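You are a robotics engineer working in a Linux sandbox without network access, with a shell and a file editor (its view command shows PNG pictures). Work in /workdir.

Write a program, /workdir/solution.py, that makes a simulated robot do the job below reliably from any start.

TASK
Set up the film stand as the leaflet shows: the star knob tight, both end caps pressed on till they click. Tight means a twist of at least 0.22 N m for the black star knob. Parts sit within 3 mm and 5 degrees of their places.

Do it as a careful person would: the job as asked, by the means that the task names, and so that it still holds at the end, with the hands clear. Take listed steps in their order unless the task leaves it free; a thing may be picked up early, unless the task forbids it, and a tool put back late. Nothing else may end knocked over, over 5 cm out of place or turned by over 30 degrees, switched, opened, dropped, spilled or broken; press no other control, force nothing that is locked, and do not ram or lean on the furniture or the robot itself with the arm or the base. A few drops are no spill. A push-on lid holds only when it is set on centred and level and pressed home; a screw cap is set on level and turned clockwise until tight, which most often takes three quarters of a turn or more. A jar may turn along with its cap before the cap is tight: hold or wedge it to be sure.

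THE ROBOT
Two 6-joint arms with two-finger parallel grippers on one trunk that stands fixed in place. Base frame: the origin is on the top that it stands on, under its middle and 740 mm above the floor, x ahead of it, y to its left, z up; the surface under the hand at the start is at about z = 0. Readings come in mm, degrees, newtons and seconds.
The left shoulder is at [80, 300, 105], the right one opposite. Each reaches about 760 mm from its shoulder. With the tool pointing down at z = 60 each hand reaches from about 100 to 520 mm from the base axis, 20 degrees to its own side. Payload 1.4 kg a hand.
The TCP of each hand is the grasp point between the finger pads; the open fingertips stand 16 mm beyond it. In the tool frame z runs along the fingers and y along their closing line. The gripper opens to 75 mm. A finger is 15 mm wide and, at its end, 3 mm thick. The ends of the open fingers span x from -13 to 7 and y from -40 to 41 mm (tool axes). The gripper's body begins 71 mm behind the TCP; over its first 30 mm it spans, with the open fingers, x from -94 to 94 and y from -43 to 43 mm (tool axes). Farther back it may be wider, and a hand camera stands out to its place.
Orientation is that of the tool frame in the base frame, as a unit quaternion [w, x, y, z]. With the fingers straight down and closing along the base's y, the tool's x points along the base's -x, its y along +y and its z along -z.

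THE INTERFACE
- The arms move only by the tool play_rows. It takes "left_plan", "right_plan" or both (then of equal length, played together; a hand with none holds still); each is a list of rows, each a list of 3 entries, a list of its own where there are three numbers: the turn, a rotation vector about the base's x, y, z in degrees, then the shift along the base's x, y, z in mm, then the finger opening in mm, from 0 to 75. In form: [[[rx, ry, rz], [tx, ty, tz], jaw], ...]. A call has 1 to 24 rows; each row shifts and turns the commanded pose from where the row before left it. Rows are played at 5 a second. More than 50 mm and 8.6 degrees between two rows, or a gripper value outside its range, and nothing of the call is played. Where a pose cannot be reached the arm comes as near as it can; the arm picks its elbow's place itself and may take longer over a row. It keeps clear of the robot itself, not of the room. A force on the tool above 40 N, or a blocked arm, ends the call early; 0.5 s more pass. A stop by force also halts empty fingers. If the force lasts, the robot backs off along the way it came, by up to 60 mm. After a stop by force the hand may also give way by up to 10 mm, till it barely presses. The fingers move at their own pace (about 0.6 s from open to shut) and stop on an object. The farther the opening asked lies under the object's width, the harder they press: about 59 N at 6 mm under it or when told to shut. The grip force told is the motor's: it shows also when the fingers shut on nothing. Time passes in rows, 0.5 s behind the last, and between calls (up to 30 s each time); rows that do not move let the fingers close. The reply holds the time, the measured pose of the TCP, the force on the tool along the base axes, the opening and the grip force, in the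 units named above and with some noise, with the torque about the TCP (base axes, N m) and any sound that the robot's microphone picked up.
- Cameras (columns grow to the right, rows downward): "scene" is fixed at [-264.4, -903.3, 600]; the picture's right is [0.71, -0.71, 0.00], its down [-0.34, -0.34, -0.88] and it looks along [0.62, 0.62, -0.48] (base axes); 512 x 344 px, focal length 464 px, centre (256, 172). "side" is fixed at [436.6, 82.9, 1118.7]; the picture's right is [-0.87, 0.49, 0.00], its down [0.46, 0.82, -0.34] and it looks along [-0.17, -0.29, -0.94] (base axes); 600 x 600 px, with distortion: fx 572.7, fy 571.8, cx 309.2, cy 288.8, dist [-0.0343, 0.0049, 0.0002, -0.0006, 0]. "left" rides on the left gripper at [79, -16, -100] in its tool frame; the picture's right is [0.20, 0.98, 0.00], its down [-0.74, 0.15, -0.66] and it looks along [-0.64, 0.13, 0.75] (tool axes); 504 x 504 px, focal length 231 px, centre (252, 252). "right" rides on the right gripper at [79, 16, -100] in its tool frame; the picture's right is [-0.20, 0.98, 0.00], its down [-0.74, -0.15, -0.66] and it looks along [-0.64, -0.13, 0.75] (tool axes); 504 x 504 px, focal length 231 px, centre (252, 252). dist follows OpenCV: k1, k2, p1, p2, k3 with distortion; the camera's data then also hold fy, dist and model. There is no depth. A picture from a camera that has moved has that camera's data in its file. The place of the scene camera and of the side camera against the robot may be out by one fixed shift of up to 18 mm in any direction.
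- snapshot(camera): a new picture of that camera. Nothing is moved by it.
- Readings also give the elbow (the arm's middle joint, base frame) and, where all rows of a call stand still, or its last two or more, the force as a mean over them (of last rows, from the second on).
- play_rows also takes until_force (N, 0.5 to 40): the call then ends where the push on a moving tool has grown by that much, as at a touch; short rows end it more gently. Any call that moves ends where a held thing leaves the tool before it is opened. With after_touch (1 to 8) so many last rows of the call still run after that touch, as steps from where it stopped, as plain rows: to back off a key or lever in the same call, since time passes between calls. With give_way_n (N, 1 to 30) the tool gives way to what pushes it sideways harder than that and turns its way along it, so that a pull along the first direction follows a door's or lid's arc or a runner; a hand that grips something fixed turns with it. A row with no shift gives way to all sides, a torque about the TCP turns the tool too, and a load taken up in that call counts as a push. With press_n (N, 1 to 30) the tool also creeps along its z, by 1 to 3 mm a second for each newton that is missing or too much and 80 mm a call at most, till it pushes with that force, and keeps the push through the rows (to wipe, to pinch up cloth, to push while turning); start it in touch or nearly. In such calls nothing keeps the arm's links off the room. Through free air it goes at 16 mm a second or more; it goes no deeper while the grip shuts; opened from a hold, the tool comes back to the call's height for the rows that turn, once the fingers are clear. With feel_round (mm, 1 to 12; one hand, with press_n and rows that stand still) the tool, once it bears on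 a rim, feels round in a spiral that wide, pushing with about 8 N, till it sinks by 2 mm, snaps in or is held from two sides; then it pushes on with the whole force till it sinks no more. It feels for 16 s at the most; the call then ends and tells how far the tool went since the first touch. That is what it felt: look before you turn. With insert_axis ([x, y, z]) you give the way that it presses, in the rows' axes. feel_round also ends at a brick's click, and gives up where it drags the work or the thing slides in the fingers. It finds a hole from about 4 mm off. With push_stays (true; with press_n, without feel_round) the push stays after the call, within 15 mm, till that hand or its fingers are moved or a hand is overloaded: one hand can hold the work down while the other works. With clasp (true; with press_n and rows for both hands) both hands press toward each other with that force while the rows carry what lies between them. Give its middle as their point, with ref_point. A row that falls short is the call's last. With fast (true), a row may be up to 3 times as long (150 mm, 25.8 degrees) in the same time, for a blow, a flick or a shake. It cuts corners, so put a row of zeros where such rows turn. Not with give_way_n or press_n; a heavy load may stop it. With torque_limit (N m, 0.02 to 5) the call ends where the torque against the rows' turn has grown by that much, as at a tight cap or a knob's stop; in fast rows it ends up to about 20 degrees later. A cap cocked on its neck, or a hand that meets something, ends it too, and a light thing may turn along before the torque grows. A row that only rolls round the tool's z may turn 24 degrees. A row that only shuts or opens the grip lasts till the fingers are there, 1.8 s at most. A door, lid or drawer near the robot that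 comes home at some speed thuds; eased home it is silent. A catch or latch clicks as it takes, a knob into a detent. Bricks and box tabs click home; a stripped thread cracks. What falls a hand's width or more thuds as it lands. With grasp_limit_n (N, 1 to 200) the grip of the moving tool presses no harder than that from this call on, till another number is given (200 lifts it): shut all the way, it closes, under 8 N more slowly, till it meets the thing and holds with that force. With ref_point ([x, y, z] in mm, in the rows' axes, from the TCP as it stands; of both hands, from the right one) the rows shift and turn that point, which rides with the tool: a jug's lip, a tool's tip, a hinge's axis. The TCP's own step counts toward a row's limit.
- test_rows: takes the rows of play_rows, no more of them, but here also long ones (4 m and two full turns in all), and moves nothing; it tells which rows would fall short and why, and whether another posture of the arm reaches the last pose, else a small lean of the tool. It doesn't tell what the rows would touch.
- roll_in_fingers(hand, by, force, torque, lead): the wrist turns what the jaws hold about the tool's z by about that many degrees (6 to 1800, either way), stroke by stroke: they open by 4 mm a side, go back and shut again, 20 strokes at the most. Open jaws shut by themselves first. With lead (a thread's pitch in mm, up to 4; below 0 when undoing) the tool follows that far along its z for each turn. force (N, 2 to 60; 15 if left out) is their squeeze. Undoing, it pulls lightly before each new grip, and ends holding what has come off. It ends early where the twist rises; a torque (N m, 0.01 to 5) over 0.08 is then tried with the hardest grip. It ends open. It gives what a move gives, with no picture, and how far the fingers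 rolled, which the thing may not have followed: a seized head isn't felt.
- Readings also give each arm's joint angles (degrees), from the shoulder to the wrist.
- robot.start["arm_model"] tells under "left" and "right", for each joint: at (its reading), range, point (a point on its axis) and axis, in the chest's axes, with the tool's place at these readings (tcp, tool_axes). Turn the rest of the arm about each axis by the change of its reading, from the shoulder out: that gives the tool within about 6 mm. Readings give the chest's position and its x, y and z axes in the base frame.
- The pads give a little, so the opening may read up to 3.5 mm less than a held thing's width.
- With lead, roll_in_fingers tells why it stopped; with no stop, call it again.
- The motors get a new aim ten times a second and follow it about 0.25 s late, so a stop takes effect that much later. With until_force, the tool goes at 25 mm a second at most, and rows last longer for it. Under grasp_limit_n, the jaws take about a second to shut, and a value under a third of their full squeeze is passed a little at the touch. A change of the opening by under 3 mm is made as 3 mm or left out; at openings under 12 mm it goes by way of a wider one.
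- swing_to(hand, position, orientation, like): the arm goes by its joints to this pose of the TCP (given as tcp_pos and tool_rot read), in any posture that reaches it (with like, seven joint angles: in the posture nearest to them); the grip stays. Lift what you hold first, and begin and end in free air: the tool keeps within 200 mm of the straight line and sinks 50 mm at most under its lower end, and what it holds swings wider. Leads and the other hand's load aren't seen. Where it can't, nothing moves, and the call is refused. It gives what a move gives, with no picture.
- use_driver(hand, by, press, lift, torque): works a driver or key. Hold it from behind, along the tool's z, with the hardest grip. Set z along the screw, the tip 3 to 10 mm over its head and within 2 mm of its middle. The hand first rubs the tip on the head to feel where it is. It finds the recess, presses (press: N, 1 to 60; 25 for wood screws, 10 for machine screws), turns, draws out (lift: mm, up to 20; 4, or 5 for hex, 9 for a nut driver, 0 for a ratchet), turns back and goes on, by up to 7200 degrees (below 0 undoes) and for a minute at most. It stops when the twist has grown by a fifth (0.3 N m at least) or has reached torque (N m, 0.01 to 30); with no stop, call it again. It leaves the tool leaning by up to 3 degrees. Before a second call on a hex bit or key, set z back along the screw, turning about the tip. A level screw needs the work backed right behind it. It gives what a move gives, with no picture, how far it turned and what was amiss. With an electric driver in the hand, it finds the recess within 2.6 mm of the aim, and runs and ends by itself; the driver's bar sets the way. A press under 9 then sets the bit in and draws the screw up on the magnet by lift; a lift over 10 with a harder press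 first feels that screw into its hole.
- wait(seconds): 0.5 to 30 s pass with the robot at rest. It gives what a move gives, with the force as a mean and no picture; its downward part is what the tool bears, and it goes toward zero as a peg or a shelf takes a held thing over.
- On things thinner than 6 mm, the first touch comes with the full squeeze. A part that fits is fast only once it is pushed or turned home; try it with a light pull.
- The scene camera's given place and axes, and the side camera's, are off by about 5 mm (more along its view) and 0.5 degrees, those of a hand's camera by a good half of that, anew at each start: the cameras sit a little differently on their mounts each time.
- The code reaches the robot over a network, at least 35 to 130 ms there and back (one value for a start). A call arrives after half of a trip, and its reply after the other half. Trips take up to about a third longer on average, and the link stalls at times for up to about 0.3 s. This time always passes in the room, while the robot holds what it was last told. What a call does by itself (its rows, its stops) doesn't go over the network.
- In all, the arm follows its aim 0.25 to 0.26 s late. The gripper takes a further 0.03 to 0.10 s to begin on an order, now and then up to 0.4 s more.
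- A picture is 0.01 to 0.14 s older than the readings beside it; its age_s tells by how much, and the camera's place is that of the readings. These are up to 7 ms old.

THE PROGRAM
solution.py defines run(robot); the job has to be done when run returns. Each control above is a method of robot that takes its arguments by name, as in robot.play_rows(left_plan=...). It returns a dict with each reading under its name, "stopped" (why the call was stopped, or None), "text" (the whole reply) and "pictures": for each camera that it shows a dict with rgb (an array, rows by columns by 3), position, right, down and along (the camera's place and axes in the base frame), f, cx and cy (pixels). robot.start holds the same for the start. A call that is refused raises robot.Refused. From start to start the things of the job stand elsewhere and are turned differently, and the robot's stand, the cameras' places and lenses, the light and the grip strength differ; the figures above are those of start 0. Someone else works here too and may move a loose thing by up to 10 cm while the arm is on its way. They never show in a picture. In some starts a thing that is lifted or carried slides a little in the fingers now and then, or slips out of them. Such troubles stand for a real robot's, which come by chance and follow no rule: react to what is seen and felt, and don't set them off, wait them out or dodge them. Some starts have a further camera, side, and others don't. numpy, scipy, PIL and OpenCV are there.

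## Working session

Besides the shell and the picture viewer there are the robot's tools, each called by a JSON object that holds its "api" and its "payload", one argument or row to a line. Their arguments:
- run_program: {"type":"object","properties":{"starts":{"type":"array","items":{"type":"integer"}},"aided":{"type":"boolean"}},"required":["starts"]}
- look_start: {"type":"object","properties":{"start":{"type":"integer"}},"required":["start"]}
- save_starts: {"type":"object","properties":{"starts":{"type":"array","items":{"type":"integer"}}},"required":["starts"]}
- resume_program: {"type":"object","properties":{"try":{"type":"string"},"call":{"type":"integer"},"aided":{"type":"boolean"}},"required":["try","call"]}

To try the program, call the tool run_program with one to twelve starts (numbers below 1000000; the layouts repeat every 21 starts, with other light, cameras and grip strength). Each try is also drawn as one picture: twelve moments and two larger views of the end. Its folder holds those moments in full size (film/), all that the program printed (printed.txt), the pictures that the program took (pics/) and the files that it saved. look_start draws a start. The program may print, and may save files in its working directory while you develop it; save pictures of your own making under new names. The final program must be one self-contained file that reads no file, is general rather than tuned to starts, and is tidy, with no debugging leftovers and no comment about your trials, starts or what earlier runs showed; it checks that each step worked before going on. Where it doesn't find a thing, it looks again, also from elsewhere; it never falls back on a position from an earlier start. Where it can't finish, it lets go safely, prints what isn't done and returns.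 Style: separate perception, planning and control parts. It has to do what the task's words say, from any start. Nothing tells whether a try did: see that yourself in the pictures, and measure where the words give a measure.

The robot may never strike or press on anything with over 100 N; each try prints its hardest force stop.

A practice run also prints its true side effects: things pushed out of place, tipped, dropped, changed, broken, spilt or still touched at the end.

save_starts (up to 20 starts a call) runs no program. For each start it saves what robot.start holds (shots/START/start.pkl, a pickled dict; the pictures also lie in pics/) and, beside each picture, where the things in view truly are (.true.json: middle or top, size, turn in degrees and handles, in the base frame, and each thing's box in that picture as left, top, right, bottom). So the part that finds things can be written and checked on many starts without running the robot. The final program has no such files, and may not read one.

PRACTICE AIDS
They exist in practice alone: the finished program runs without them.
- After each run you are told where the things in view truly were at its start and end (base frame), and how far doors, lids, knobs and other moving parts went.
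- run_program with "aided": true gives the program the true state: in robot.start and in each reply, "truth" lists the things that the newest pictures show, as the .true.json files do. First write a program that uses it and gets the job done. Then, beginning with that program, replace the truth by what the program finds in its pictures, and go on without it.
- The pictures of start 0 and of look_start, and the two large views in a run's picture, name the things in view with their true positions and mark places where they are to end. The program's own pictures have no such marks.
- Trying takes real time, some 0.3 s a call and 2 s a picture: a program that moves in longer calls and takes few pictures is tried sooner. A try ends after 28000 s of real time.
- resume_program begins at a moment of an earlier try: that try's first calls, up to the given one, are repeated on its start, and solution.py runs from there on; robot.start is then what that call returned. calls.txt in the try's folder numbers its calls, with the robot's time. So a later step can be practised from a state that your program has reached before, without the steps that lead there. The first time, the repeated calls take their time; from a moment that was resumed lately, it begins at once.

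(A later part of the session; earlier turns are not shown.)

```bash
cd /workdir && cat src/s7_task.py
```

```text
# ======================================================================================
# The task
# ======================================================================================

class Job:
    HOVER, ATTEMPTS = 11, 8
    STROKE, THREAD_LEAD, THREAD_START, TIGHT = 120, 1.5, 8, 0.45

    def __init__(self, robot):
        self.robot, self.scene = robot, Scene()
        self.calibration, self.planner = self.scene.calibration, Planner(self.scene)
        self.arms = {hand: Arm(robot, hand, self.calibration) for hand in HANDS}

    # ---------------------------------------------------------------- moving

    def go(self, arm, posture):
        """Takes an arm through free air to a posture, once the other one is at rest."""
        for other in self.arms.values():
            if other is not arm and np.abs(other.joints - self.planner.rests[other.hand]).max() > 4:
                self.rest(other)
        self.travel(arm, posture)

    def travel(self, arm, posture):
        route = self.planner.route(arm.hand, arm.joints, posture, arm.jaw, arm.load)
        if not route:
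            raise Setback(f"the {arm.hand} arm has no free way")
        arm.follow(route)

    def rest(self, arm):
        self.travel(arm, self.planner.rests[arm.hand])

    def go_above(self, arm, option):
        self.go(arm, self.planner.above(arm.hand, option))

    # ---------------------------------------------------------------- looking round

    def draw_in(self, arm, picture):
        """Takes a hand from its start up to its perch, clear of the stand's posts and the leaflet."""
        red, green, blue = np.moveaxis(picture.rgb[:200].astype(float), -1, 0)
        if ((blue > 1.55 * red) & (blue > 1.15 * green)).mean() > 0.1:
            arm.glide(raised(arm.tool, np.clip(153 - arm.tool[2, 3], 0, 35)))
        else:
            arm.glide(shift(-50, 28 * HANDS[arm.hand], 0) @ arm.tool)
        arm.follow([perch(arm.joints[0], arm.joints[5])])
        arm.jaw = 10.0
        arm.follow([perch(0, HANDS[arm.hand] * 90)])

    def sweep(self, arm, stops):
        """Pictures from the perch; each stop is a yaw and a roll of the hand toward the other arm."""
        pictures, inward = [], -HANDS[arm.hand]
        for yaw, roll in stops:
            posture = perch(inward * yaw, inward * roll)
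            if self.scene.wall is None:
                arm.follow([posture])
            elif self.planner.gaps(arm.hand, posture[None], arm.jaw) > 20:
                self.travel(arm, posture)
            else:
                continue
            pictures.append(arm.picture())
        return pictures

    def survey(self):
        """Looks over the table between the arms first, and outward once it is known where the wall is."""
        scene, pictures = self.scene, []
        first = {hand: arm.picture(self.robot.start) for hand, arm in self.arms.items()}
        for hand, arm in self.arms.items():
            self.draw_in(arm, first[hand])
        for hand, arm in self.arms.items():
            own = self.sweep(arm, ((0, -90), (25, -90), (50, -90), (75, -90), (60, 90), (35, 90), (10, 90)))
            scene.tones[hand] = table_tone(own)
            scene.calibrate_on_fingers(first[hand])
            pictures += own
        if not scene.find_stand(pictures):
            for arm in self.arms.values():
                pictures += self.sweep(arm, ((45, 0), (20, 45), (20, -45), (0, -110), (0, 110), (0, 0)))
            if not scene.find_stand(pictures):
                raise Stuck("the stand was not found")
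        scene.find_leaflet(pictures)
        scene.map_table(pictures)
        self.planner.choose_rests()
        for arm in self.arms.values():
            pictures += self.sweep(arm, ((-15, 90), (-40, 90), (-65, 90), (-25, -90)))
            self.rest(arm)
        scene.map_table(pictures)
        scene.find_parts(pictures)
        self.search(pictures)

    def look_at(self, points, weights, without=()):
        """Takes the picture that shows most of the weighted points."""
        blanks = [arm.blank_picture(joints) for hand, arm in self.arms.items() for joints in self.planner.lookouts(hand)]
        for blank in self.planner.best_views(blanks, points, weights, without):
            arm = self.arms[blank.hand]
            if np.abs(arm.joints - blank.joints).max() > 4 and self.planner.route(
                    arm.hand, arm.joints, blank.joints, arm.jaw):
                self.go(arm, blank.joints)
                return arm.picture()
        raise Setback("there is no place to look from")

    def search(self, pictures=(), most=12):
        """Looks for missing parts: first where they were lost, then where the table was seen least."""
        scene, pictures = self.scene, list(pictures)
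        points = scene.cells[::6, ::6].reshape(-1, 3) + 10 * UP
        points = points[scene.near_table(points)]
        reach = np.min([norm(points - arm_base(hand)) for hand in HANDS], 0)
        weights = np.clip((720 - reach) / 100, 0, 1)
        weights *= 0.03 + sum(np.exp(-(norm((points - trace)[:, :2]) / 130) ** 2) for trace in scene.traces)
        for picture in pictures:
            weights *= 1 - 0.9 * scene.sight(picture, points)
        for _ in range(most):
            if set(scene.missing()) <= {HOLDER}:
                break
            pictures.append(self.look_at(points, weights))
            weights *= 1 - 0.9 * scene.sight(pictures[-1], points)
            scene.review(pictures[-1])
            scene.find_parts(pictures[-1:], pictures)
        scene.traces.clear()

    def find(self, kind):
        """The parts of a kind that are still to be fitted."""
        def known():
            return [thing for thing in self.scene.loose() if thing.kind is kind]

        if self.scene.traces or not known():
            self.search(most=16)
        if not known():
            raise Stuck(f"the {kind.name} was not found")
        return known()

    # ---------------------------------------------------------------- taking and leaving

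    def take(self, arm, thing, option):
        """Looks at a thing from above and again from close by, grips it and lifts it."""
        kind, hold = thing.kind, inverse(thing.pose) @ option.pose
        self.planner.failed_picks.append(option.pose)
        arm.jaw = kind.opening
        self.go_above(arm, option)
        self.calibration.track(thing, spread(6, 6, 0.3, 0.1, 0.1, 4 if thing.shows_yaw else 0.1))
        picture = arm.picture()
        if not self.scene.observe(picture, thing):
            self.scene.lose(thing, thing.place)
            raise Setback(f"the {kind.name} is not where it was")
        self.scene.review(picture, but=thing)
        cost = self.planner.rate_picks(arm.hand, thing, (thing.pose @ hold)[None], option.away)
        if self.scene.traces or np.isinf(cost):
            raise Setback(f"the {kind.name} can't be taken as planned")
        arm.glide(shift(0.36 * option.away) @ thing.pose @ hold)
        self.scene.observe(arm.picture(), thing)
        arm.glide(thing.pose @ hold, stride=5, until_force=12)
        if norm(difference(arm.tool, thing.pose @ hold)[:3]) < 5:
            arm.grip(0.0)
        if all(abs(arm.width - width) > 6 for width, _ in kind.grips):
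            arm.grip(kind.opening)
            self.scene.lose(thing, thing.place)
            raise Setback(f"the fingers did not get the {kind.name}")
        pose = inverse(arm.tool) @ turned(thing.pose, thing.middle, option.skew)
        arm.load = Load(thing, shift(0, -apply(pose, UP * hold[2, 3])[1], 0) @ pose, arm.width)
        arm.clicked = False
        self.scene.things.remove(thing)
        self.planner.failed_picks.clear()
        arm.leave(option.away)

    def find_load(self, arm, picture):
        """Updates how the held thing sits in the fingers. Tells whether it was seen."""
        fit = self.scene.see_load(picture, arm.load.thing.kind, arm.load.pose)
        if fit:
            arm.load.pose = inverse(self.calibration.tool(arm.hand, picture.joints)) @ fit.pose
        return bool(fit)

    def tool_for(self, arm, goal):
        """The tool's pose that brings the held thing to a goal, turned no more than it has to be."""
        spin = heading((inverse(goal) @ arm.tool @ arm.load.pose)[:, 0])
        if arm.load.thing.kind is TIE_BAR:
            spin -= wrap(spin, 180)
        return goal @ turn(2, spin) @ inverse(arm.load.pose)

    def let_go(self, arm, pose, lift):
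        thing, arm.load = arm.load.thing, None
        arm.grip(thing.kind.opening)
        thing.pose = pose
        self.scene.things.append(thing)
        arm.leave(UP * lift)

    def set_down(self, arm, seat, option):
        """Puts the held thing on the table."""
        thing = arm.load.thing
        self.go_above(arm, option)
        self.find_load(arm, arm.picture())
        goal = self.tool_for(arm, seat.pose)
        arm.glide(raised(goal, 10), rest=0)
        arm.glide(raised(goal, -2), stride=4, until_force=8)
        self.let_go(arm, arm.tool @ arm.load.pose, self.planner.PICK_LIFT)
        self.scene.settle(thing)
        thing.stay = True

    # ---------------------------------------------------------------- fitting

    def aim(self, arm, step):
        """Looks at the held thing and the stand together. Gives the tool's pose that seats the thing."""
        picture = arm.picture()
        if not self.find_load(arm, picture):
            raise Setback(f"the {step.kind.name} can't be made out in the fingers")
        stand = self.scene.observe(picture, self.scene.stand, held=[(step.kind, arm.load.pose)])
        self.find_load(arm, picture)
        return self.tool_for(arm, (stand or self.scene.stand).pose @ step.pose)

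    def sunk(self, arm, step, seated):
        """How far the held thing's foot is below the top of its post."""
        return step.depth + seated[2, 3] - arm.tool[2, 3]

    def find_post(self, arm, step):
        """Lowers the held thing onto its post. Gives the tool's pose that seats it.

        A touch on the post's top tells how far off the camera judged the thing's distance to be.
        If making up for that does not help, the hand feels round for the hole.
        """
        arm.glide(raised(self.aim(arm, step), step.depth + 7))
        seated = self.aim(arm, step)
        for attempt in range(3):
            for height in (4.5, 2.5):
                arm.glide(raised(seated, step.depth + height), rest=0)
            arm.glide(raised(seated, step.depth - 8), stride=2, until_force=8)
            if attempt == 2 and self.sunk(arm, step, seated) < 4.5:
                arm.press(5, feel_round=5)
                seated = shift(*(arm.tool - seated)[:2, 3], 0) @ seated
            sunk = self.sunk(arm, step, seated)
            if self.start_thread(arm) if step.kind is KNOB else sunk > 4.5:
                return seated
            ray = apply(arm.tool, arm.load.pose[:3, 3] - CAMERA_MOUNT[arm.hand][:3, 3]) - arm.tool[:3, 3]
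            if attempt == 0:
                seated = shift(ray / ray[2] * -np.clip(sunk, -2.5, 2.5)) @ seated
            arm.glide(raised(seated, step.depth + 7), stride=5)
        raise Setback(f"the {step.kind.name} does not go on its post")

    def start_thread(self, arm):
        """Turns the knob under a light push, then tries it with a light pull. Tells whether it holds."""
        start, axis = arm.tool, (arm.tool @ arm.load.pose)[:3, 3]
        arc = turned(start, axis, np.linspace(0, self.STROKE, 17))
        arm.trace(arc[1:], press_n=5, insert_axis=[0, 0, -1], torque_limit=0.4)
        low = arm.tool
        arm.glide(raised(low, 9), stride=3, until_force=8)
        if arm.tool[2, 3] - low[2, 3] < 4:
            return True
        arm.trace([raised(pose, 6) for pose in arc[::-1]])
        return False

    def tighten(self, arm, step, seated):
        """Screws the knob down stroke by stroke, until the twist has grown well beyond that of free turning."""
        axis, free_twists = (self.scene.stand.pose @ step.pose)[:3, 3], [0.0]
        load, arm.load = arm.load, None
        for stroke in range(30):
            start = raised(seated, max(0.0, self.THREAD_START - stroke * self.THREAD_LEAD * self.STROKE / 360))
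            arc = turned(start, axis, np.linspace(0, self.STROKE, 17))
            arm.grip(64)
            arm.trace(arc[::-1])
            arm.grip(0.0)
            if abs(arm.width - load.width) > 8:
                break
            if arm.trace(arc[1:], torque_limit=0.2):
                free_twists.append(arm.twist)
                continue
            angle = wrap(heading(start[:, 0]) - heading(arm.tool[:, 0]))
            arc = [arm.as_read(pose) for pose in turned(start, axis, np.arange(angle, self.STROKE + 4, 4))]
            for before, after in zip(arc, arc[1:]):
                arm.play([after], rest=3, start=before)
                if arm.twist > self.TIGHT + np.median(free_twists):
                    arm.load = load
                    return
        arm.grip(64)
        raise Stuck("the knob does not get tight")

    def press_home(self, arm, seated):
        """Presses a cap on, harder each time, until it clicks."""
        arm.glide(seated, stride=4, until_force=8)
        for force in (12, 17, 22):
            if not arm.clicked:
                arm.press(force)
        if not arm.clicked:
            raise Setback("the cap does not click")

    def is_down(self, step, thing, picture=None):
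        """Tells by sight, from elsewhere too if need be, whether a part has gone down to its seat.

        If it has not, it is noted as lying on top of its post, or as lost.
        """
        weights, fits = np.ones(len(thing.inside)), []
        for _ in range(3):
            picture = picture or self.look_at(thing.inside, weights, [thing])
            fits += self.scene.see_on_post(picture, thing, step.depth)
            if any(abs(fit.pose[2, 3] - thing.place[2]) < 3 for fit in fits):
                return True
            weights *= 1 - 0.9 * self.scene.sight(picture, thing.inside, [thing])
            picture = None
        high = [fit for fit in fits if fit.pose[2, 3] > step.post[2] - 30]
        if high:
            thing.pose = max(high, key=lambda fit: fit.support).pose
            self.scene.settle(thing)
        else:
            self.scene.lose(thing, thing.place)
        return False

    def fit(self, step):
        """Does one step of the leaflet, by way of the table if no single grip will do."""
        seat = Seat(self.scene.stand.pose @ step.pose, step.depth + self.HOVER, step.slide,
                    twist=self.STROKE * (step.kind is KNOB), most_tilt=32)
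        for _ in range(8):
            things = self.find(step.kind)
            way = self.planner.precaution() or self.planner.next_transfer(things, seat)
            if not way:
                break
            arm = self.arms[way.hand]
            self.take(arm, way.thing, way.pick)
            if way.seat is not seat:
                self.set_down(arm, way.seat, way.place)
                continue
            self.go_above(arm, way.place)
            seated = self.find_post(arm, step)
            if step.kind is KNOB:
                self.tighten(arm, step, way.place.pose)
            elif step.kind is CAP:
                self.press_home(arm, seated)
            else:
                drop = seat.rise - way.place.away[2]
                arm.glide(raised(seated, min(drop, step.depth - self.sunk(arm, step, seated))), stride=5, until_force=8)
            self.let_go(arm, self.scene.stand.pose @ step.pose, self.sunk(arm, step, seated) + self.HOVER)
            way.thing.fitted = self.is_down(step, way.thing, arm.picture())
            if not way.thing.fitted:
                raise Setback(f"the {step.kind.name} is not seen in its place")
            return
        raise Setback(f"there is no way to bring the {step.kind.name} to its place")

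    # ---------------------------------------------------------------- setbacks and the end

    def recover(self):
        """Gets the hands empty and up from the table."""
        for arm in self.arms.values():
            if arm.load and arm.width < 5:
                self.scene.lose(arm.load.thing, arm.tool[:3, 3])
                arm.load = None
            if not arm.load and not arm.jaw:
                arm.grip(min(75.0, arm.width + 15))
            if arm.tool[2, 3] < 170:
                arm.leave(UP * 40, until_force=15)
            way = arm.load and self.planner.set_aside(arm.hand, arm.load)
            if way:
                self.set_down(arm, *way)

    def fell_into_place(self, step):
        """Looks on the post for a part that was lost over it. The knob and the caps need more than to fall there."""
        thing = Thing(step.kind, self.scene.stand.pose @ step.pose)
        nearest = min((norm((trace - thing.place)[:2]) for trace in self.scene.traces), default=0)
        if step.kind in self.scene.missing() and nearest < 50:
            self.scene.things.append(thing)
            thing.fitted = self.is_down(step, thing) and step.kind not in (KNOB, CAP)
        return thing.fitted

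    def insist(self, step):
        for attempt in range(self.ATTEMPTS):
            try:
                if attempt:
                    self.recover()
                if not (attempt and self.fell_into_place(step)):
                    self.fit(step)
                return
            except Setback as setback:
                print(f"Setback: {setback}.")
        raise Stuck(f"the {step.kind.name} could not be fitted")

    def withdraw(self):
        """Leaves nothing in the hands and takes them clear. What finds no free place is lowered where it is."""
        for _ in range(4):
            try:
                self.recover()
                for arm in self.arms.values():
                    if arm.load:
                        arm.glide(raised(arm.tool, 15 - arm.tool[2, 3]), stride=5, until_force=8)
                        self.let_go(arm, arm.tool @ arm.load.pose, self.planner.PICK_LIFT)
                    self.rest(arm)
                return
            except Setback as setback:
                print(f"Setback: {setback}.")


def run(robot):
    job, steps = Job(robot), list(STEPS)
    try:
        job.survey()
        while steps:
            job.insist(steps[0])
            steps.pop(0)
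    except (Stuck, Setback) as trouble:
        print(f"Can't finish: {trouble}. Not fitted: {', '.join(step.kind.name for step in steps)}.")
    if job.scene.wall is not None:
        job.withdraw()
```

```bash
cd /workdir && cat hooks.py x1.py mk.sh off.py t18.py
```

```text
# ---- development hooks
import pickle as _pk, time as _t, traceback as _tb
np.set_printoptions(suppress=True, precision=2, linewidth=200)
_F = None; _PICS = []; _R = {}
def L(*a):
    print(f"[{_R.get('n',0)} {_R.get('t',0):.0f}s]", *a, file=_F, flush=True)
class _Robot:
    def __init__(s, r): s.r, s.start, s.Refused = r, r.start, r.Refused; _R['n'] = 0
    def __getattr__(s, n):
        def f(**k):
            r = getattr(s.r, n)(**k); _R['n'] += 1; _R['t'] = r.get('time_s', _R.get('t', 0))
            if 'truth' in r: _R['truth'] = r['truth']
            if n == 'play_rows':
                h = 'left' if 'left_plan' in k else 'right'; rows = k[h + '_plan']
                odd = [l[:150] for l in r['text'].split('\n') if not l.startswith(('time_s', 'left_', 'right_', 'chest', 'truth')) and 'joints allow' not in l]
                o = {a: b for a, b in k.items() if 'plan' not in a and a != 'insert_axis'}
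                if odd or o or _R.get('v'): L('ODD' if odd else '  ', h[0], len(rows), np.sum([x[1] for x in rows], 0).round(1), o, r[h + '_tcp_pos'], 'F', r[h + '_ft_force'], 'M', r[h + '_moment'], 'w', r[h + '_gripper_width'], odd)
            return r
        return f
def _wrap(cls, name, after):
    old = getattr(cls, name)
    def f(self, *a, **k):
        r = old(self, *a, **k); after(self, r, *a, **k); return r
    setattr(cls, name, f)
def _keep(tag, picture, view, thing_kind, pose, fit=None):
    same = next((d['jpg'] for d in _PICS[-14:] if d['id'] == id(picture) and (d['joints'] == picture.joints).all()), None)
    _PICS.append(dict(n=_R.get('n', 0), id=id(picture), tag=tag, hand=picture.hand, jpg=cv2.imencode('.png', picture.rgb)[1] if same is None else same, f=picture.focal, c=picture.centre, joints=picture.joints, jaw=picture.jaw, camera=view, kind=thing_kind.name, pose=pose))
def _obs(S, r, p, t, *a, **k):
    _keep('obs', p, S.calibration.camera(p), t.kind, r.pose if r else t.pose, r)
    if S.wall: L('obs', t.kind.name, r and f's{r.support:.2f} sh{r.share:.2f} {r.pose[:3, 3].round(1)}', t.place.round(1))
_wrap(Scene, 'observe', _obs)
def _sl(S, r, p, kind, pose):
    T = S.calibration.tool(p.hand, p.joints); _keep('load', p, S.calibration.camera(p), kind, r.pose if r else T @ pose)
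    if r: L('load', kind.name, f's{r.support:.2f} sh{r.share:.2f}', 'shift', difference(inverse(T) @ r.pose, pose).round(1), 'at', apply(inverse(S.stand.pose), r.pose[:3, 3]))
    else: L('load NOT SEEN')
_wrap(Scene, 'see_load', _sl)
def _ck(S, r, p, t, cov, h=0):
    if cov[2, 2] > 4:
        _keep('check', p, S.calibration.camera(p), t.kind, r.pose if r else t.pose); L('seat', h, t.kind.name, r and f's{r.support:.2f} sh{r.share:.2f} n{r.count} {(r.pose[:3, 3] - t.place).round(1)}')
    elif r and r.share > .7 and (r.support < .5 or norm(r.pose[:3, 3] - t.place) > 4):
        _keep('review', p, S.calibration.camera(p), t.kind, r.pose); L('review', t.kind.name, f's{r.support:.2f} tint{r.tint:.2f} {(r.pose[:3, 3] - t.place).round(1)}')
_wrap(Scene, 'check', _ck)
_wrap(Scene, 'lose', lambda S, r, t, w: L('LOSE', t.kind.name, w))
_wrap(Scene, 'find_parts', lambda S, r, *a: L('parts', len(S.things), [k.name for k in S.missing()], 'last', S.things[-1].kind.name, S.things[-1].place, f'q{S.things[-1].quality:.2f}'))
def _la(J, r, *a):
    _keep('look', r, J.calibration.camera(r), STAND, J.scene.stand.pose); L('look', r.hand, r.joints.round())
_wrap(Job, 'look_at', _la)
_wrap(Planner, 'next_transfer', lambda P, r, t, s=None: L('PLAN', r and f'{r.thing.kind.name} {r.thing.place} {r.hand} tilt {angle_between(r.place.pose[:3, 2], -UP):.0f} cost {r.cost:.1f} lift {r.place.away[2]:.0f}/{r.seat.rise:.0f} back {norm(r.pick.away[:2]):.0f} skew {r.pick.skew}' + ('' if r.seat is s else f' PARK {r.seat.pose[:3, 3]}')))
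_wrap(Arm, 'grip', lambda A, r, jaw, **k: jaw == 0 and L('grip', A.width))
_wrap(Job, 'sunk', lambda J, r, a, s, seated: L('sunk', round(r, 1), difference(a.tool, seated)[:2]))
_si = Setback.__init__
Setback.__init__ = lambda s, *a: (_si(s, *a), L('SETBACK', *a))[0]
_KN = {k.name: k for k in LOOSE_KINDS + (STAND, LEAFLET)}
def save_state(J, tag, **extra):
    S = J.scene; C = S.calibration
    T = [S.stand, S.leaflet] + S.things + [a.load.thing for a in J.arms.values() if a.load]
    T += [t for t in C.things if t not in T]
    d = dict(T=[(t.kind.name, t.pose, t.quality, t.fitted) for t in T], n=len(S.things), tracked=[T.index(t) for t in C.things], cov=C.cov, errors=C.errors, traces=S.traces,
             tones=S.tones, wall=S.wall, bare=np.packbits(S.bare), arms={h: (a.mount, a.jaw, a.load and (T.index(a.load.thing), a.load.pose, a.load.width), a.reading, a.width, {k: a.lens[k] for k in ('f', 'cx', 'cy')}) for h, a in J.arms.items()}, extra=extra)
    _pk.dump(d, open(f"state{_R['n']}.pkl", 'wb')); L('STATE', tag)
def load_state(robot, path, n=None):
    import glob; d = _pk.load(open(glob.glob(path)[0], 'rb')); init = Arm.__init__
    def fake(a, robot, hand, cal):
        a.robot, a.hand, a.calibration, a.clicked = robot, hand, cal, False; a.mount, a.jaw, a.load, a.reading, a.width, a.lens = d['arms'][hand]
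        a.lens['rgb'] = np.zeros((504, 504, 3), np.uint8); a.joints = solve_joints(hand, a.reading)
        if robot.start and 'left_tcp_pos' in robot.start: a.read(robot.start)
    Arm.__init__ = fake; J = Job(robot); Arm.__init__ = init; S = J.scene; C = S.calibration
    T = [Thing(_KN[n], p, q, f) for n, p, q, f in d['T']]; S.stand, S.leaflet, S.things = T[0], T[1], T[2:2 + d['n']]
    C.things, C.cov, C.errors = [T[i] for i in d['tracked']], d['cov'], d['errors']; S.tones, S.wall, S.traces = d['tones'], d['wall'], d['traces']
    S.cells = np.stack(np.meshgrid(np.arange(-150, 950, 5.0), np.arange(-900, 900, 5.0), [0.0], indexing="ij"), -1)[:, :, 0]
    S.bare = np.unpackbits(d['bare'])[:S.cells[..., 0].size].reshape(S.cells.shape[:2]).astype(bool)
    for a in J.arms.values():
        if a.load: a.load = Load(T[a.load[0]], a.load[1], a.width)
    J.planner.choose_rests()
    _R['n'] = n or int(path.split('state')[-1][:-4])
    return J, d['extra']
def go_on(robot, path):
    J, _ = load_state(robot, path); k = sum(t.fitted for t in J.scene.things)
    for step in STEPS[k:]: J.insist(step)
    J.withdraw()
_wrap(Job, 'survey', lambda J, r: save_state(J, 'survey'))
_wrap(Job, 'fit', lambda J, r, s: save_state(J, 'fitted ' + s.kind.name))
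_wrap(Job, 'take', lambda J, r, a, t, *b: save_state(J, 'taken ' + t.kind.name))
_wrap(Job, 'recover', lambda J, r: save_state(J, 'recovered'))
_run = run
def run(robot):
    global _F
    _F = open('log.txt', 'w'); t = _t.time(); _PICS.clear()
    try: _run(_Robot(robot))
    except Exception: L(_tb.format_exc()); print(_tb.format_exc()[-150:])
    _pk.dump(_PICS, open('pics.pkl', 'wb')); L('real', _t.time() - t); _F.close()
# ---- deliberate drops for testing the recovery
_rng = np.random.default_rng(1)
def inject(choose):
    """choose(kind) -> fraction of the carry at which to open the fingers, or None"""
    send, above = Arm.send, Job.go_above
    def go_above(J, arm, option):
        _R['drop'] = arm.load and option.pose[2, 3] + option.away[2] > 115 and choose(arm.load.thing.kind)
        _R['goal'] = (shift(option.away) @ option.pose)[:3, 3]
        try: above(J, arm, option)
        finally: _R['drop'] = None
    def f(arm, rows, **o):
        if _R.get('drop') and arm.load:
            at = arm.tool[:3, 3] + np.cumsum([r[1] for r in rows], 0); near = np.flatnonzero(norm((at - _R['goal'])[:, :2]) < _R['drop'])
            if len(near):
                k = min(max(near[0] - 1, 0), 17); _R['drop'] = None; L('DROP', arm.load.thing.kind.name, at[k].round())
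                rows = rows[:k] + [[a, b, min(75, arm.width + 22)] for a, b, _ in (rows[k:] + [[[0, 0, 0], [0, 0, 0], 0]] * 3)[:3]] + [[[0, 0, 0], [0, 0, 0], 0]] * 4
        send(arm, rows, **o)
    Arm.send, Job.go_above = f, go_above
def true_of(kind, where):
    T = [t for t in _R.get('truth') or [] if t['name'] == kind.name]
    return min(T, key=lambda t: norm(np.subtract(t['centre'], where)[:2]), default=None)
def run(robot):
    global _rng
    J = Job(robot); J.survey(); S = J.scene; P = J.planner; _rng = np.random.default_rng(int(abs(S.stand.place[0] * 10)))
    inject(lambda kind: _rng.uniform(15, 110)); out = []
    for step in STEPS:
        try:
            seat = Seat(S.stand.pose @ step.pose, step.depth + 11, step.slide, 0, 32)
            way = cheapest(P.transfer(t, replace(seat, pose=raised(seat.pose, step.depth), rise=11, slide=0)) for t in S.loose() if t.kind is step.kind and not t.stay)
            if not way: continue
            arm = J.arms[way.hand]; J.take(arm, way.thing, way.pick); J.go_above(arm, way.place)
        except Slip:
            J.recover(); where = S.traces.pop() * (1, 1, 0); pts = where + np.array([(x, y, 10) for x in range(-90, 91, 30) for y in range(-90, 91, 30)]); w = np.exp(-(norm(pts - where) / 90) ** 2); ps = []; tr = None
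            for _ in range(4):
                p = J.look_at(pts, w); w = w * (1 - .7 * S.sight(p, pts)); ps.append(dict(hand=p.hand, png=cv2.imencode('.png', p.rgb)[1], f=p.focal, c=p.centre, joints=p.joints, jaw=p.jaw)); tr = true_of(step.kind, where) or tr
            L('FELL', step.kind.name, where.round(), tr and {k: tr[k] for k in ('centre', 'yaw', 'tilt')}, tr and apply(inverse(S.stand.pose), vec(*tr['centre'])).round())
            save_state(J, 'fell', pics=ps, truth=tr, kind=step.kind.name, where=where)
            if tr:
                R = turn(2, tr['yaw']) @ turn(0, tr['tilt']); S.things.append(Thing(step.kind, shift(vec(*tr['centre'])) @ R @ shift(0, 0, -step.kind.height / 2), stay=True))
        except Setback: J.recover(); S.traces.clear()
cd /workdir; python build.py; cat sol.py $1 hooks.py > solution.py; python -c "import solution"
# offline helpers with hooks: load states and pictures
import build, sys, glob, pickle, io
src=open('/workdir/sol.py').read()+open('/workdir/hooks.py').read()
exec(compile(src,'sol+hooks','exec'),globals())
_F=sys.stdout
from mont import mont
class Fake: start=None; Refused=Exception
def state(run,n): return load_state(Fake(),f'/workdir/runs/{run}*/state{n}.pkl')
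def pics(run): return pickle.load(open(glob.glob(f'/workdir/runs/{run}*/pics.pkl')[0],'rb'))
def pic(run,n):
    d=next(d for d in pics(run) if d['n']==n)
    return Picture(d['hand'],dict(rgb=cv2.imdecode(d['jpg'],1),f=d['f'],cx=d['c'][0]+.5,cy=d['c'][1]+.5),d['joints'],d['jaw'])
def draw(view,items,pad=14,size=600,whole=False):
    os_=[Outline(view,s,p,most=300) for s,p in items]; px=np.vstack([o.pixels for o in os_])
    if len(px)==0 or whole: lo,hi=np.zeros(2,int),np.array([503,503])
    else: lo=np.maximum(px.min(0)-pad,0).astype(int); hi=np.minimum(px.max(0)+pad,503).astype(int)
    k=size/max(hi-lo)
    c=cv2.resize((255*(view.picture.rgb[lo[1]:hi[1],lo[0]:hi[0],::-1]/255.)**.75).astype(np.uint8),None,fx=k,fy=k,interpolation=cv2.INTER_CUBIC)
    for o in os_:
        for p,ou in zip(o.pixels,o.outer): cv2.circle(c,tuple((((p-lo+.5)*k-.5)*16).astype(int).tolist()),14,(255,0,255) if ou else (255,255,0),-1,cv2.LINE_AA,4)
    return c
from off import *
import time, itertools
L=lambda *a:None
def load(i):
    e,st,lf,wall,bare,th=pickle.load(open(f'view/S{i}.pkl','rb')); S=Scene(); S.calibration.errors=e; S.stand=Thing(STAND,st); S.leaflet=Thing(LEAFLET,lf); S.wall=wall; S.bare=bare
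    S.cells=np.stack(np.meshgrid(np.arange(-150, 950, 5.0), np.arange(-900, 900, 5.0), [0.0],indexing="ij"), -1)[:, :, 0]
    S.things=[Thing(_KN[n],p) for n,p in th]
    for t in S.things: S.settle(t)
    P=Planner(S); P.choose_rests(); return S,P
import off; off.L=L; _KN=off._KN
def plan(S,P,steps=STEPS):
    o=''; at=dict(P.rests)
    for step in steps:
        se=Seat(S.stand.pose@step.pose,step.depth+11,step.slide,120*(step.kind is KNOB),32)
        for _ in range(8):
            T=[t for t in S.things if t.kind is step.kind and not t.fitted]
            if not T: o+=' none'; break
            w=P.precaution() or P.next_transfer(T,se)
            if not w: o+=f' FAIL({step.kind.name})'; T[0].pose=se.pose; T[0].fitted=True; break
            t=w.thing; h=w.hand; C=S.calibration
            a=C.joints(h,shift(w.pick.away)@w.pick.pose,-1); b=C.joints(h,shift(w.place.away)@w.place.pose,-1)
            r1=P.route(h,at[h],a,t.kind.opening); S.things.remove(t)
            r2=P.route(h,a,b,t.kind.grips[0][0],Load(t,inverse(w.pick.pose)@turned(t.pose,t.middle,w.pick.skew),0)); S.things.append(t)
            at=dict(P.rests); at[h]=b
            nm={'white guide roller':'rlr'}.get(t.kind.name,t.kind.name.split()[-1][:3])
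            o+=f' {nm}{"" if w.seat is se else ">"}{h[0]}{angle_between(w.place.pose[:3,2],-UP)*(1 if w.place.pose[2,0]<1e-3 else -1):.0f}'+(f':{w.cost:.0f}' if w.cost>11 else '')+('b' if w.pick.away[0] else '')+('' if r1 and r2 else f' NOROUTE{int(not r1)}{int(not r2)}')
            t.pose=w.seat.pose; t.stay=True; o+=f's{w.pick.skew}' if w.pick.skew else ''
            if w.seat is se: t.fitted=True; break
    return o
if __name__=='__main__':
  for i in map(int,sys.argv[1:]):
    S,P=load(i); t0=time.time(); print(i,[int(r[0]) for r in P.rests.values()],plan(S,P),f'{time.time()-t0:.0f}s',flush=True)
```

```bash
cd /workdir && cp -r src src_v2 && ls runs | tail -20 && grep -h "FELL\|DROP" runs/034_*/log.txt | cut -c1-220; cat ed.py build.py lg.sh pv.py t8.py all.sh
```

```text
027_start22
027_start23
027_start24
027_start25
027_start26
028_start25
029_start25
030_start25
031_start25
032_start22
033_start10
033_start12
033_start13
033_start19
033_start7
033_start9
034_start0
034_start18
034_start4
034_start6
[59 113s] DROP cork brake disc [ 382. -157.  167.]
[70 137s] FELL cork brake disc [ 371. -199.    0.] {'centre': [383.0, -138.0, 16.0], 'yaw': -153.0, 'tilt': 24} [ 11. 116.  16.]
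[77 147s] DROP red core plug [ 384. -185.  157.]
[89 174s] FELL red core plug [ 365. -201.    0.] {'centre': [448.0, -139.0, 22.0], 'yaw': -170.0, 'tilt': 18} [ 76. 115.  22.]
[96 185s] DROP black film roll [ 400. -100.  178.]
[110 218s] FELL black film roll [ 387. -151.    0.] {'centre': [462.0, -18.0, 28.0], 'yaw': -84.0, 'tilt': 90} [ 90. 237.  28.]
[117 229s] DROP yellow core plug [ 328. -136.  169.]
[131 262s] FELL yellow core plug [ 357. -176.    0.] {'centre': [290.0, -129.0, 21.0], 'yaw': 129.0, 'tilt': 61} [-82. 126.  21.]
[140 281s] DROP steel pressure ring [ 401. -134.  181.]
[151 301s] FELL steel pressure ring [ 381. -178.    0.] {'centre': [421.0, -108.0, 10.0], 'yaw': -99.0, 'tilt': 20} [ 49. 147.  10.]
[159 318s] DROP black star knob [ 404. -238.  163.]
[171 341s] FELL black star knob [ 370. -200.    0.] {'centre': [412.0, -254.0, 24.0], 'yaw': -57.0, 'tilt': 0} [40.  1. 24.]
[178 351s] DROP white guide roller [ 261. -224.  161.]
[193 383s] FELL white guide roller [ 302. -242.    0.] {'centre': [190.0, -287.0, 11.0], 'yaw': -33.0, 'tilt': 90} [-183.  -32.   11.]
[200 393s] DROP white guide roller [ 455. -256.  146.]
[211 411s] FELL white guide roller [ 425. -258.    0.] {'centre': [470.0, -184.0, 11.0], 'yaw': 113.0, 'tilt': 90} [97. 71. 11.]
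[221 429s] DROP green end cap [ 367. -358.  131.]
[233 458s] FELL green end cap [ 359. -309.    0.] {'centre': [433.0, -414.0, 8.0], 'yaw': -31.0, 'tilt': 90} [  59. -160.    8.]
[59 109s] DROP cork brake disc [370. 385. 119.]
[71 130s] FELL cork brake disc [363. 355.   0.] {'centre': [366.0, 396.0, 5.0], 'yaw': 65.0, 'tilt': 0} [ -6. 149.   5.]
[78 140s] DROP red core plug [425. 382. 152.]
[89 162s] FELL red core plug [400. 339.   0.] {'centre': [420.0, 393.0, 20.0], 'yaw': 88.0, 'tilt': 12} [ 48. 146.  20.]
[96 173s] DROP black film roll [274. 292. 161.]
[107 186s] FELL black film roll [322. 296.   0.] {'centre': [326.0, 280.0, 39.0], 'yaw': 80.0, 'tilt': 89} [-46.  33.  39.]
[114 196s] DROP yellow core plug [391. 350. 165.]
[125 214s] FELL yellow core plug [371. 301.   0.] {'centre': [398.0, 355.0, 27.0], 'yaw': 151.0, 'tilt': 0} [ 26. 108.  27.]
[139 237s] DROP black star knob [408. 209. 184.]
[151 264s] FELL black star knob [389. 256.   0.] {'centre': [514.0, 311.0, 12.0], 'yaw': 88.0, 'tilt': 180} [142.  64.  12.]
[158 274s] DROP white guide roller [355. 179. 179.]
[169 288s] FELL white guide roller [351. 215.   0.] {'centre': [484.0, 47.0, 11.0], 'yaw': 48.0, 'tilt': 90} [ 112. -200.   11.]
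[176 298s] DROP white guide roller [436. 116. 174.]
[187 314s] FELL white guide roller [405. 157.   0.] {'centre': [416.0, 98.0, 11.0], 'yaw': -110.0, 'tilt': 90} [  44. -149.   11.]
[194 324s] DROP tie bar [276. 154. 141.]
[207 347s] FELL tie bar [327. 169.   0.] {'centre': [250.0, 129.0, 5.0], 'yaw': 178.0, 'tilt': 180} [-122. -118.    5.]
[215 364s] DROP green end cap [320. 139. 137.]
[228 385s] FELL green end cap [328. 176.   0.] {'centre': [495.0, 168.0, 8.0], 'yaw': -10.0, 'tilt': 0} [123. -79.   8.]
[59 109s] DROP cork brake disc [340. 205. 156.]
[71 133s] FELL cork brake disc [359. 152.   0.] {'centre': [317.0, 219.0, 5.0], 'yaw': -176.0, 'tilt': 0} [-102.   83.    5.]
[81 150s] DROP black film roll [422. 237. 123.]
[94 175s] FELL black film roll [399. 202.   0.] {'centre': [521.0, 239.0, 28.0], 'yaw': 76.0, 'tilt': 90} [ 26. 241.  28.]
[101 185s] DROP yellow core plug [419. 163. 168.]
[113 210s] FELL yellow core plug [367. 129.   0.] {'centre': [409.0, 204.0, 21.0], 'yaw': 161.0, 'tilt': 61} [-27. 137.  21.]
[120 220s] DROP steel pressure ring [384.  96. 151.]
[135 252s] FELL steel pressure ring [376. 112.   0.] {'centre': [389.0, 92.0, 17.0], 'yaw': -157.0, 'tilt': 0} [39. 44. 17.]
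[143 265s] DROP black star knob [337. 100. 161.]
[158 298s] FELL black star knob [368. 130.   0.] {'centre': [349.0, 97.0, 24.0], 'yaw': -104.0, 'tilt': 0} [ 7. 18. 24.]
[166 314s] DROP white guide roller [239.  -5. 124.]
[180 340s] FELL white guide roller [256.  27.   0.] {'centre': [235.0, -18.0, 38.0], 'yaw': 117.0, 'tilt': 0} [   9. -144.   38.]
[187 348s] DROP white guide roller [372.  -5. 134.]
[199 366s] FELL white guide roller [349.  13.   0.] {'centre': [387.0, -9.0, 38.0], 'yaw': 91.0, 'tilt': 0} [110. -30.  38.]
[207 381s] DROP tie bar [279. 106. 147.]
[220 409s] FELL tie bar [295.  53.   0.] {'centre': [253.0, 122.0, 5.0], 'yaw': -134.0, 'tilt': 0} [-78. -33.   5.]
[228 421s] DROP green end cap [189. 101. 140.]
[241 441s] FELL green end cap [243.  88.   0.] {'centre': [189.0, 72.0, 8.0], 'yaw': -32.0, 'tilt': 180} [ -87. -114.    8.]
[248 451s] DROP green end cap [299. -88. 150.]
[264 488s] FELL green end cap [299. -30.   0.] {'centre': [333.0, -53.0, 8.0], 'yaw': -35.0, 'tilt': 90} [103. -99.   8.]
[59 112s] DROP cork brake disc [ 417. -150.  168.]
[70 132s] FELL cork brake disc [ 388. -184.    0.] {'centre': [433.0, -135.0, 15.0], 'yaw': -56.0, 'tilt': 21} [ 62. 122.  15.]
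[77 144s] DROP red core plug [ 352. -141.  171.]
[91 175s] FELL red core plug [ 346. -188.    0.] {'centre': [400.0, -95.0, 20.0], 'yaw': -165.0, 'tilt': 118} [ 29. 162.  20.]
[99 190s] DROP black film roll [ 393. -226.  184.]
[110 215s] FELL black film roll [ 362. -218.    0.] {'centre': [504.0, -156.0, 27.0], 'yaw': 166.0, 'tilt': 90} [133. 102.  27.]
[117 226s] DROP yellow core plug [ 318. -240.  169.]
[128 251s] FELL yellow core plug [ 354. -216.    0.] {'centre': [213.0, -245.0, 15.0], 'yaw': 0.0, 'tilt': 180} [-158.   12.   15.]
[135 262s] DROP steel pressure ring [364. -80. 171.]
[150 305s] FELL steel pressure ring [ 370. -123.    0.] {'centre': [366.0, -68.0, 5.0], 'yaw': 145.0, 'tilt': 0} [ -6. 190.   5.]
[161 326s] DROP white guide roller [ 323. -387.  174.]
[172 348s] FELL white guide roller [ 339. -341.    0.] {'centre': [376.0, -409.0, 11.0], 'yaw': 88.0, 'tilt': 90} [   5. -153.   11.]
[179 358s] DROP white guide roller [ 417. -431.  179.]
[190 379s] FELL white guide roller [ 397. -388.    0.] {'centre': [375.0, -388.0, 11.0], 'yaw': 88.0, 'tilt': 90} [   3. -132.   11.]
[197 388s] DROP tie bar [ 348. -353.  140.]
[209 410s] FELL tie bar [ 371. -307.    0.] {'centre': [334.0, -374.0, 16.0], 'yaw': -121.0, 'tilt': 165} [ -38. -118.   16.]
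[216 421s] DROP green end cap [ 323. -384.  130.]
[228 438s] FELL green end cap [ 340. -339.    0.] {'centre': [182.0, -303.0, 8.0], 'yaw': 134.0, 'tilt': 0} [-190.  -47.    8.]
def sub(path, a, b):
    path='/workdir/src/'+{'1':'s1_geometry','2':'s2_models','3':'s3_vision','4':'s4_scene','5':'s5_planning','6':'s6_control','7':'s7_task','h':'../hooks'}[path]+'.py'
    s=open(path).read(); assert s.count(a)==1, (path,s.count(a),a); open(path,'w').write(s.replace(a,b))
def between(path, a, b, new):
    p='/workdir/src/'+{'1':'s1_geometry','2':'s2_models','3':'s3_vision','4':'s4_scene','5':'s5_planning','6':'s6_control','7':'s7_task','h':'../hooks'}[path]+'.py'
    s=open(p).read(); assert s.count(a)==1,(s.count(a),a); i=s.index(a); j=len(s) if b is None else s.index(b,i+1); open(p,'w').write(s[:i]+new+s[j:])
import glob,sys
def text(): return ''.join(open(f).read() for f in sorted(glob.glob('/workdir/src/s*.py')))
open('/workdir/sol.py','w').write(text())
cut -c1-${2:-200} $(ls -d /workdir/runs/$1*/ | head -1)log.txt | grep -v "^  *File\|^    [a-z~^]\|^  *[~^]"
# python pv.py RUN size n[tagletter][w] ...   (w = whole picture)
from off import *
KN={k.name:k for k in LOOSE_KINDS+(STAND,)}
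def dpic(d): return Picture(d['hand'],dict(rgb=cv2.imdecode(d['jpg'],1),f=d['f'],cx=d['c'][0]+.5,cy=d['c'][1]+.5),d['joints'],d['jaw'])
def dview(d):
    p=dpic(d); tool=d['camera']@inverse(CAMERA_MOUNT[d['hand']])
    return View(p,d['camera'],vec(.155,.02),[(fingers(round(d['jaw'])),tool,1.5),(palm(round(d['jaw'])),tool,2)])
if __name__=='__main__':
    ims=[]; size=int(sys.argv[2]); last=None
    for a in sys.argv[3:]:
        run=sys.argv[1]
        if ':' in a: run,a=a.split(':')
        if run!=last: P=pics(run); last=run
        w=a.endswith('w'); a=a.rstrip('w')
        ds=[d for d in P if a in (f"{d['n']}",f"{d['n']}{d['tag'][0]}")]
        for d in ds[-1:]:
            im=draw(dview(d),[(KN[d['kind']].shape,d['pose'])],size=size,whole=w,pad=25); cv2.putText(im,f"{d['n']}",(2,12),0,.45,(0,0,255),1); ims.append(im)
    cv2.imwrite('view/a.png',mont(ims,max(1,1500//size)))
from t6 import *
def check(i,S):
    o=[];E=[]
    for t in truth(i):
        if t['name']=='leaflet': continue
        c=[x for x in S.things if x.kind.name==t['name']]; x=min(c,key=lambda x:norm(x.middle-t['centre'])) if c else None
        nm=t['name'].split()[-1] if 'plug' not in t['name'] else t['name'][:3]
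        if x is None or norm(x.middle-t['centre'])>25: o.append(f"MISS-{nm}{t['centre'][:2]}")
        else:
            E.append(x.middle-t['centre'])
            if x.quality<.62: o.append(f'{nm}:{x.quality:.2f},dz{E[-1][2]:.0f}')
    seen=[]
    for x in sorted(S.things,key=lambda x:-x.quality):
        if x.quality>.5 and (x in S.things or all(norm(x.middle-s)>20 for s in seen)) and not any(t['name']==x.kind.name and norm(x.middle-t['centre'])<20 for t in truth(i)):
            seen.append(x.middle); q=[f'{y.kind.name[-3:]}{y.quality:.2f}' for y in S.things if y is not x and norm(y.middle-x.middle)<45]
            if x in S.things or not q or x.quality>float(q[0][3:])-.04: o.append(f"{'FALSE' if x in S.things else 'alt'}-{x.kind.name.split()[-1]}{x.middle.round()}:{x.quality:.2f}{''.join(q)}")
    return ' '.join(o)+f' | err {np.mean(E,0).round()} max {norm(np.array(E)).max():.0f}'
if __name__=='__main__':
  for i in map(int,sys.argv[1:]):
    S,P=setup(i,False); t=time.time(); S.map_table(P); S.find_parts(P); pickle.dump((S.calibration.errors,S.stand.pose,S.leaflet.pose,S.wall,S.bare,[(t.kind.name,t.pose) for t in S.things]),open(f'view/S{i}.pkl','wb')); print(i,check(i,S),f'{time.time()-t:.0f}s',flush=True)
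export OMP_NUM_THREADS=1 OPENBLAS_NUM_THREADS=1; python build.py; (python -W ignore $1 0 1 2 3 4 5 6 7 8 9 10 > o1 2>&1 & sleep 1; python -W ignore $1 11 12 13 14 15 16 17 18 19 20 >o2 2>&1; wait); cat o1 o2
```

```bash
cd /workdir && bash mk.sh && wc -l solution.py
```

```text
2103 solution.py
```

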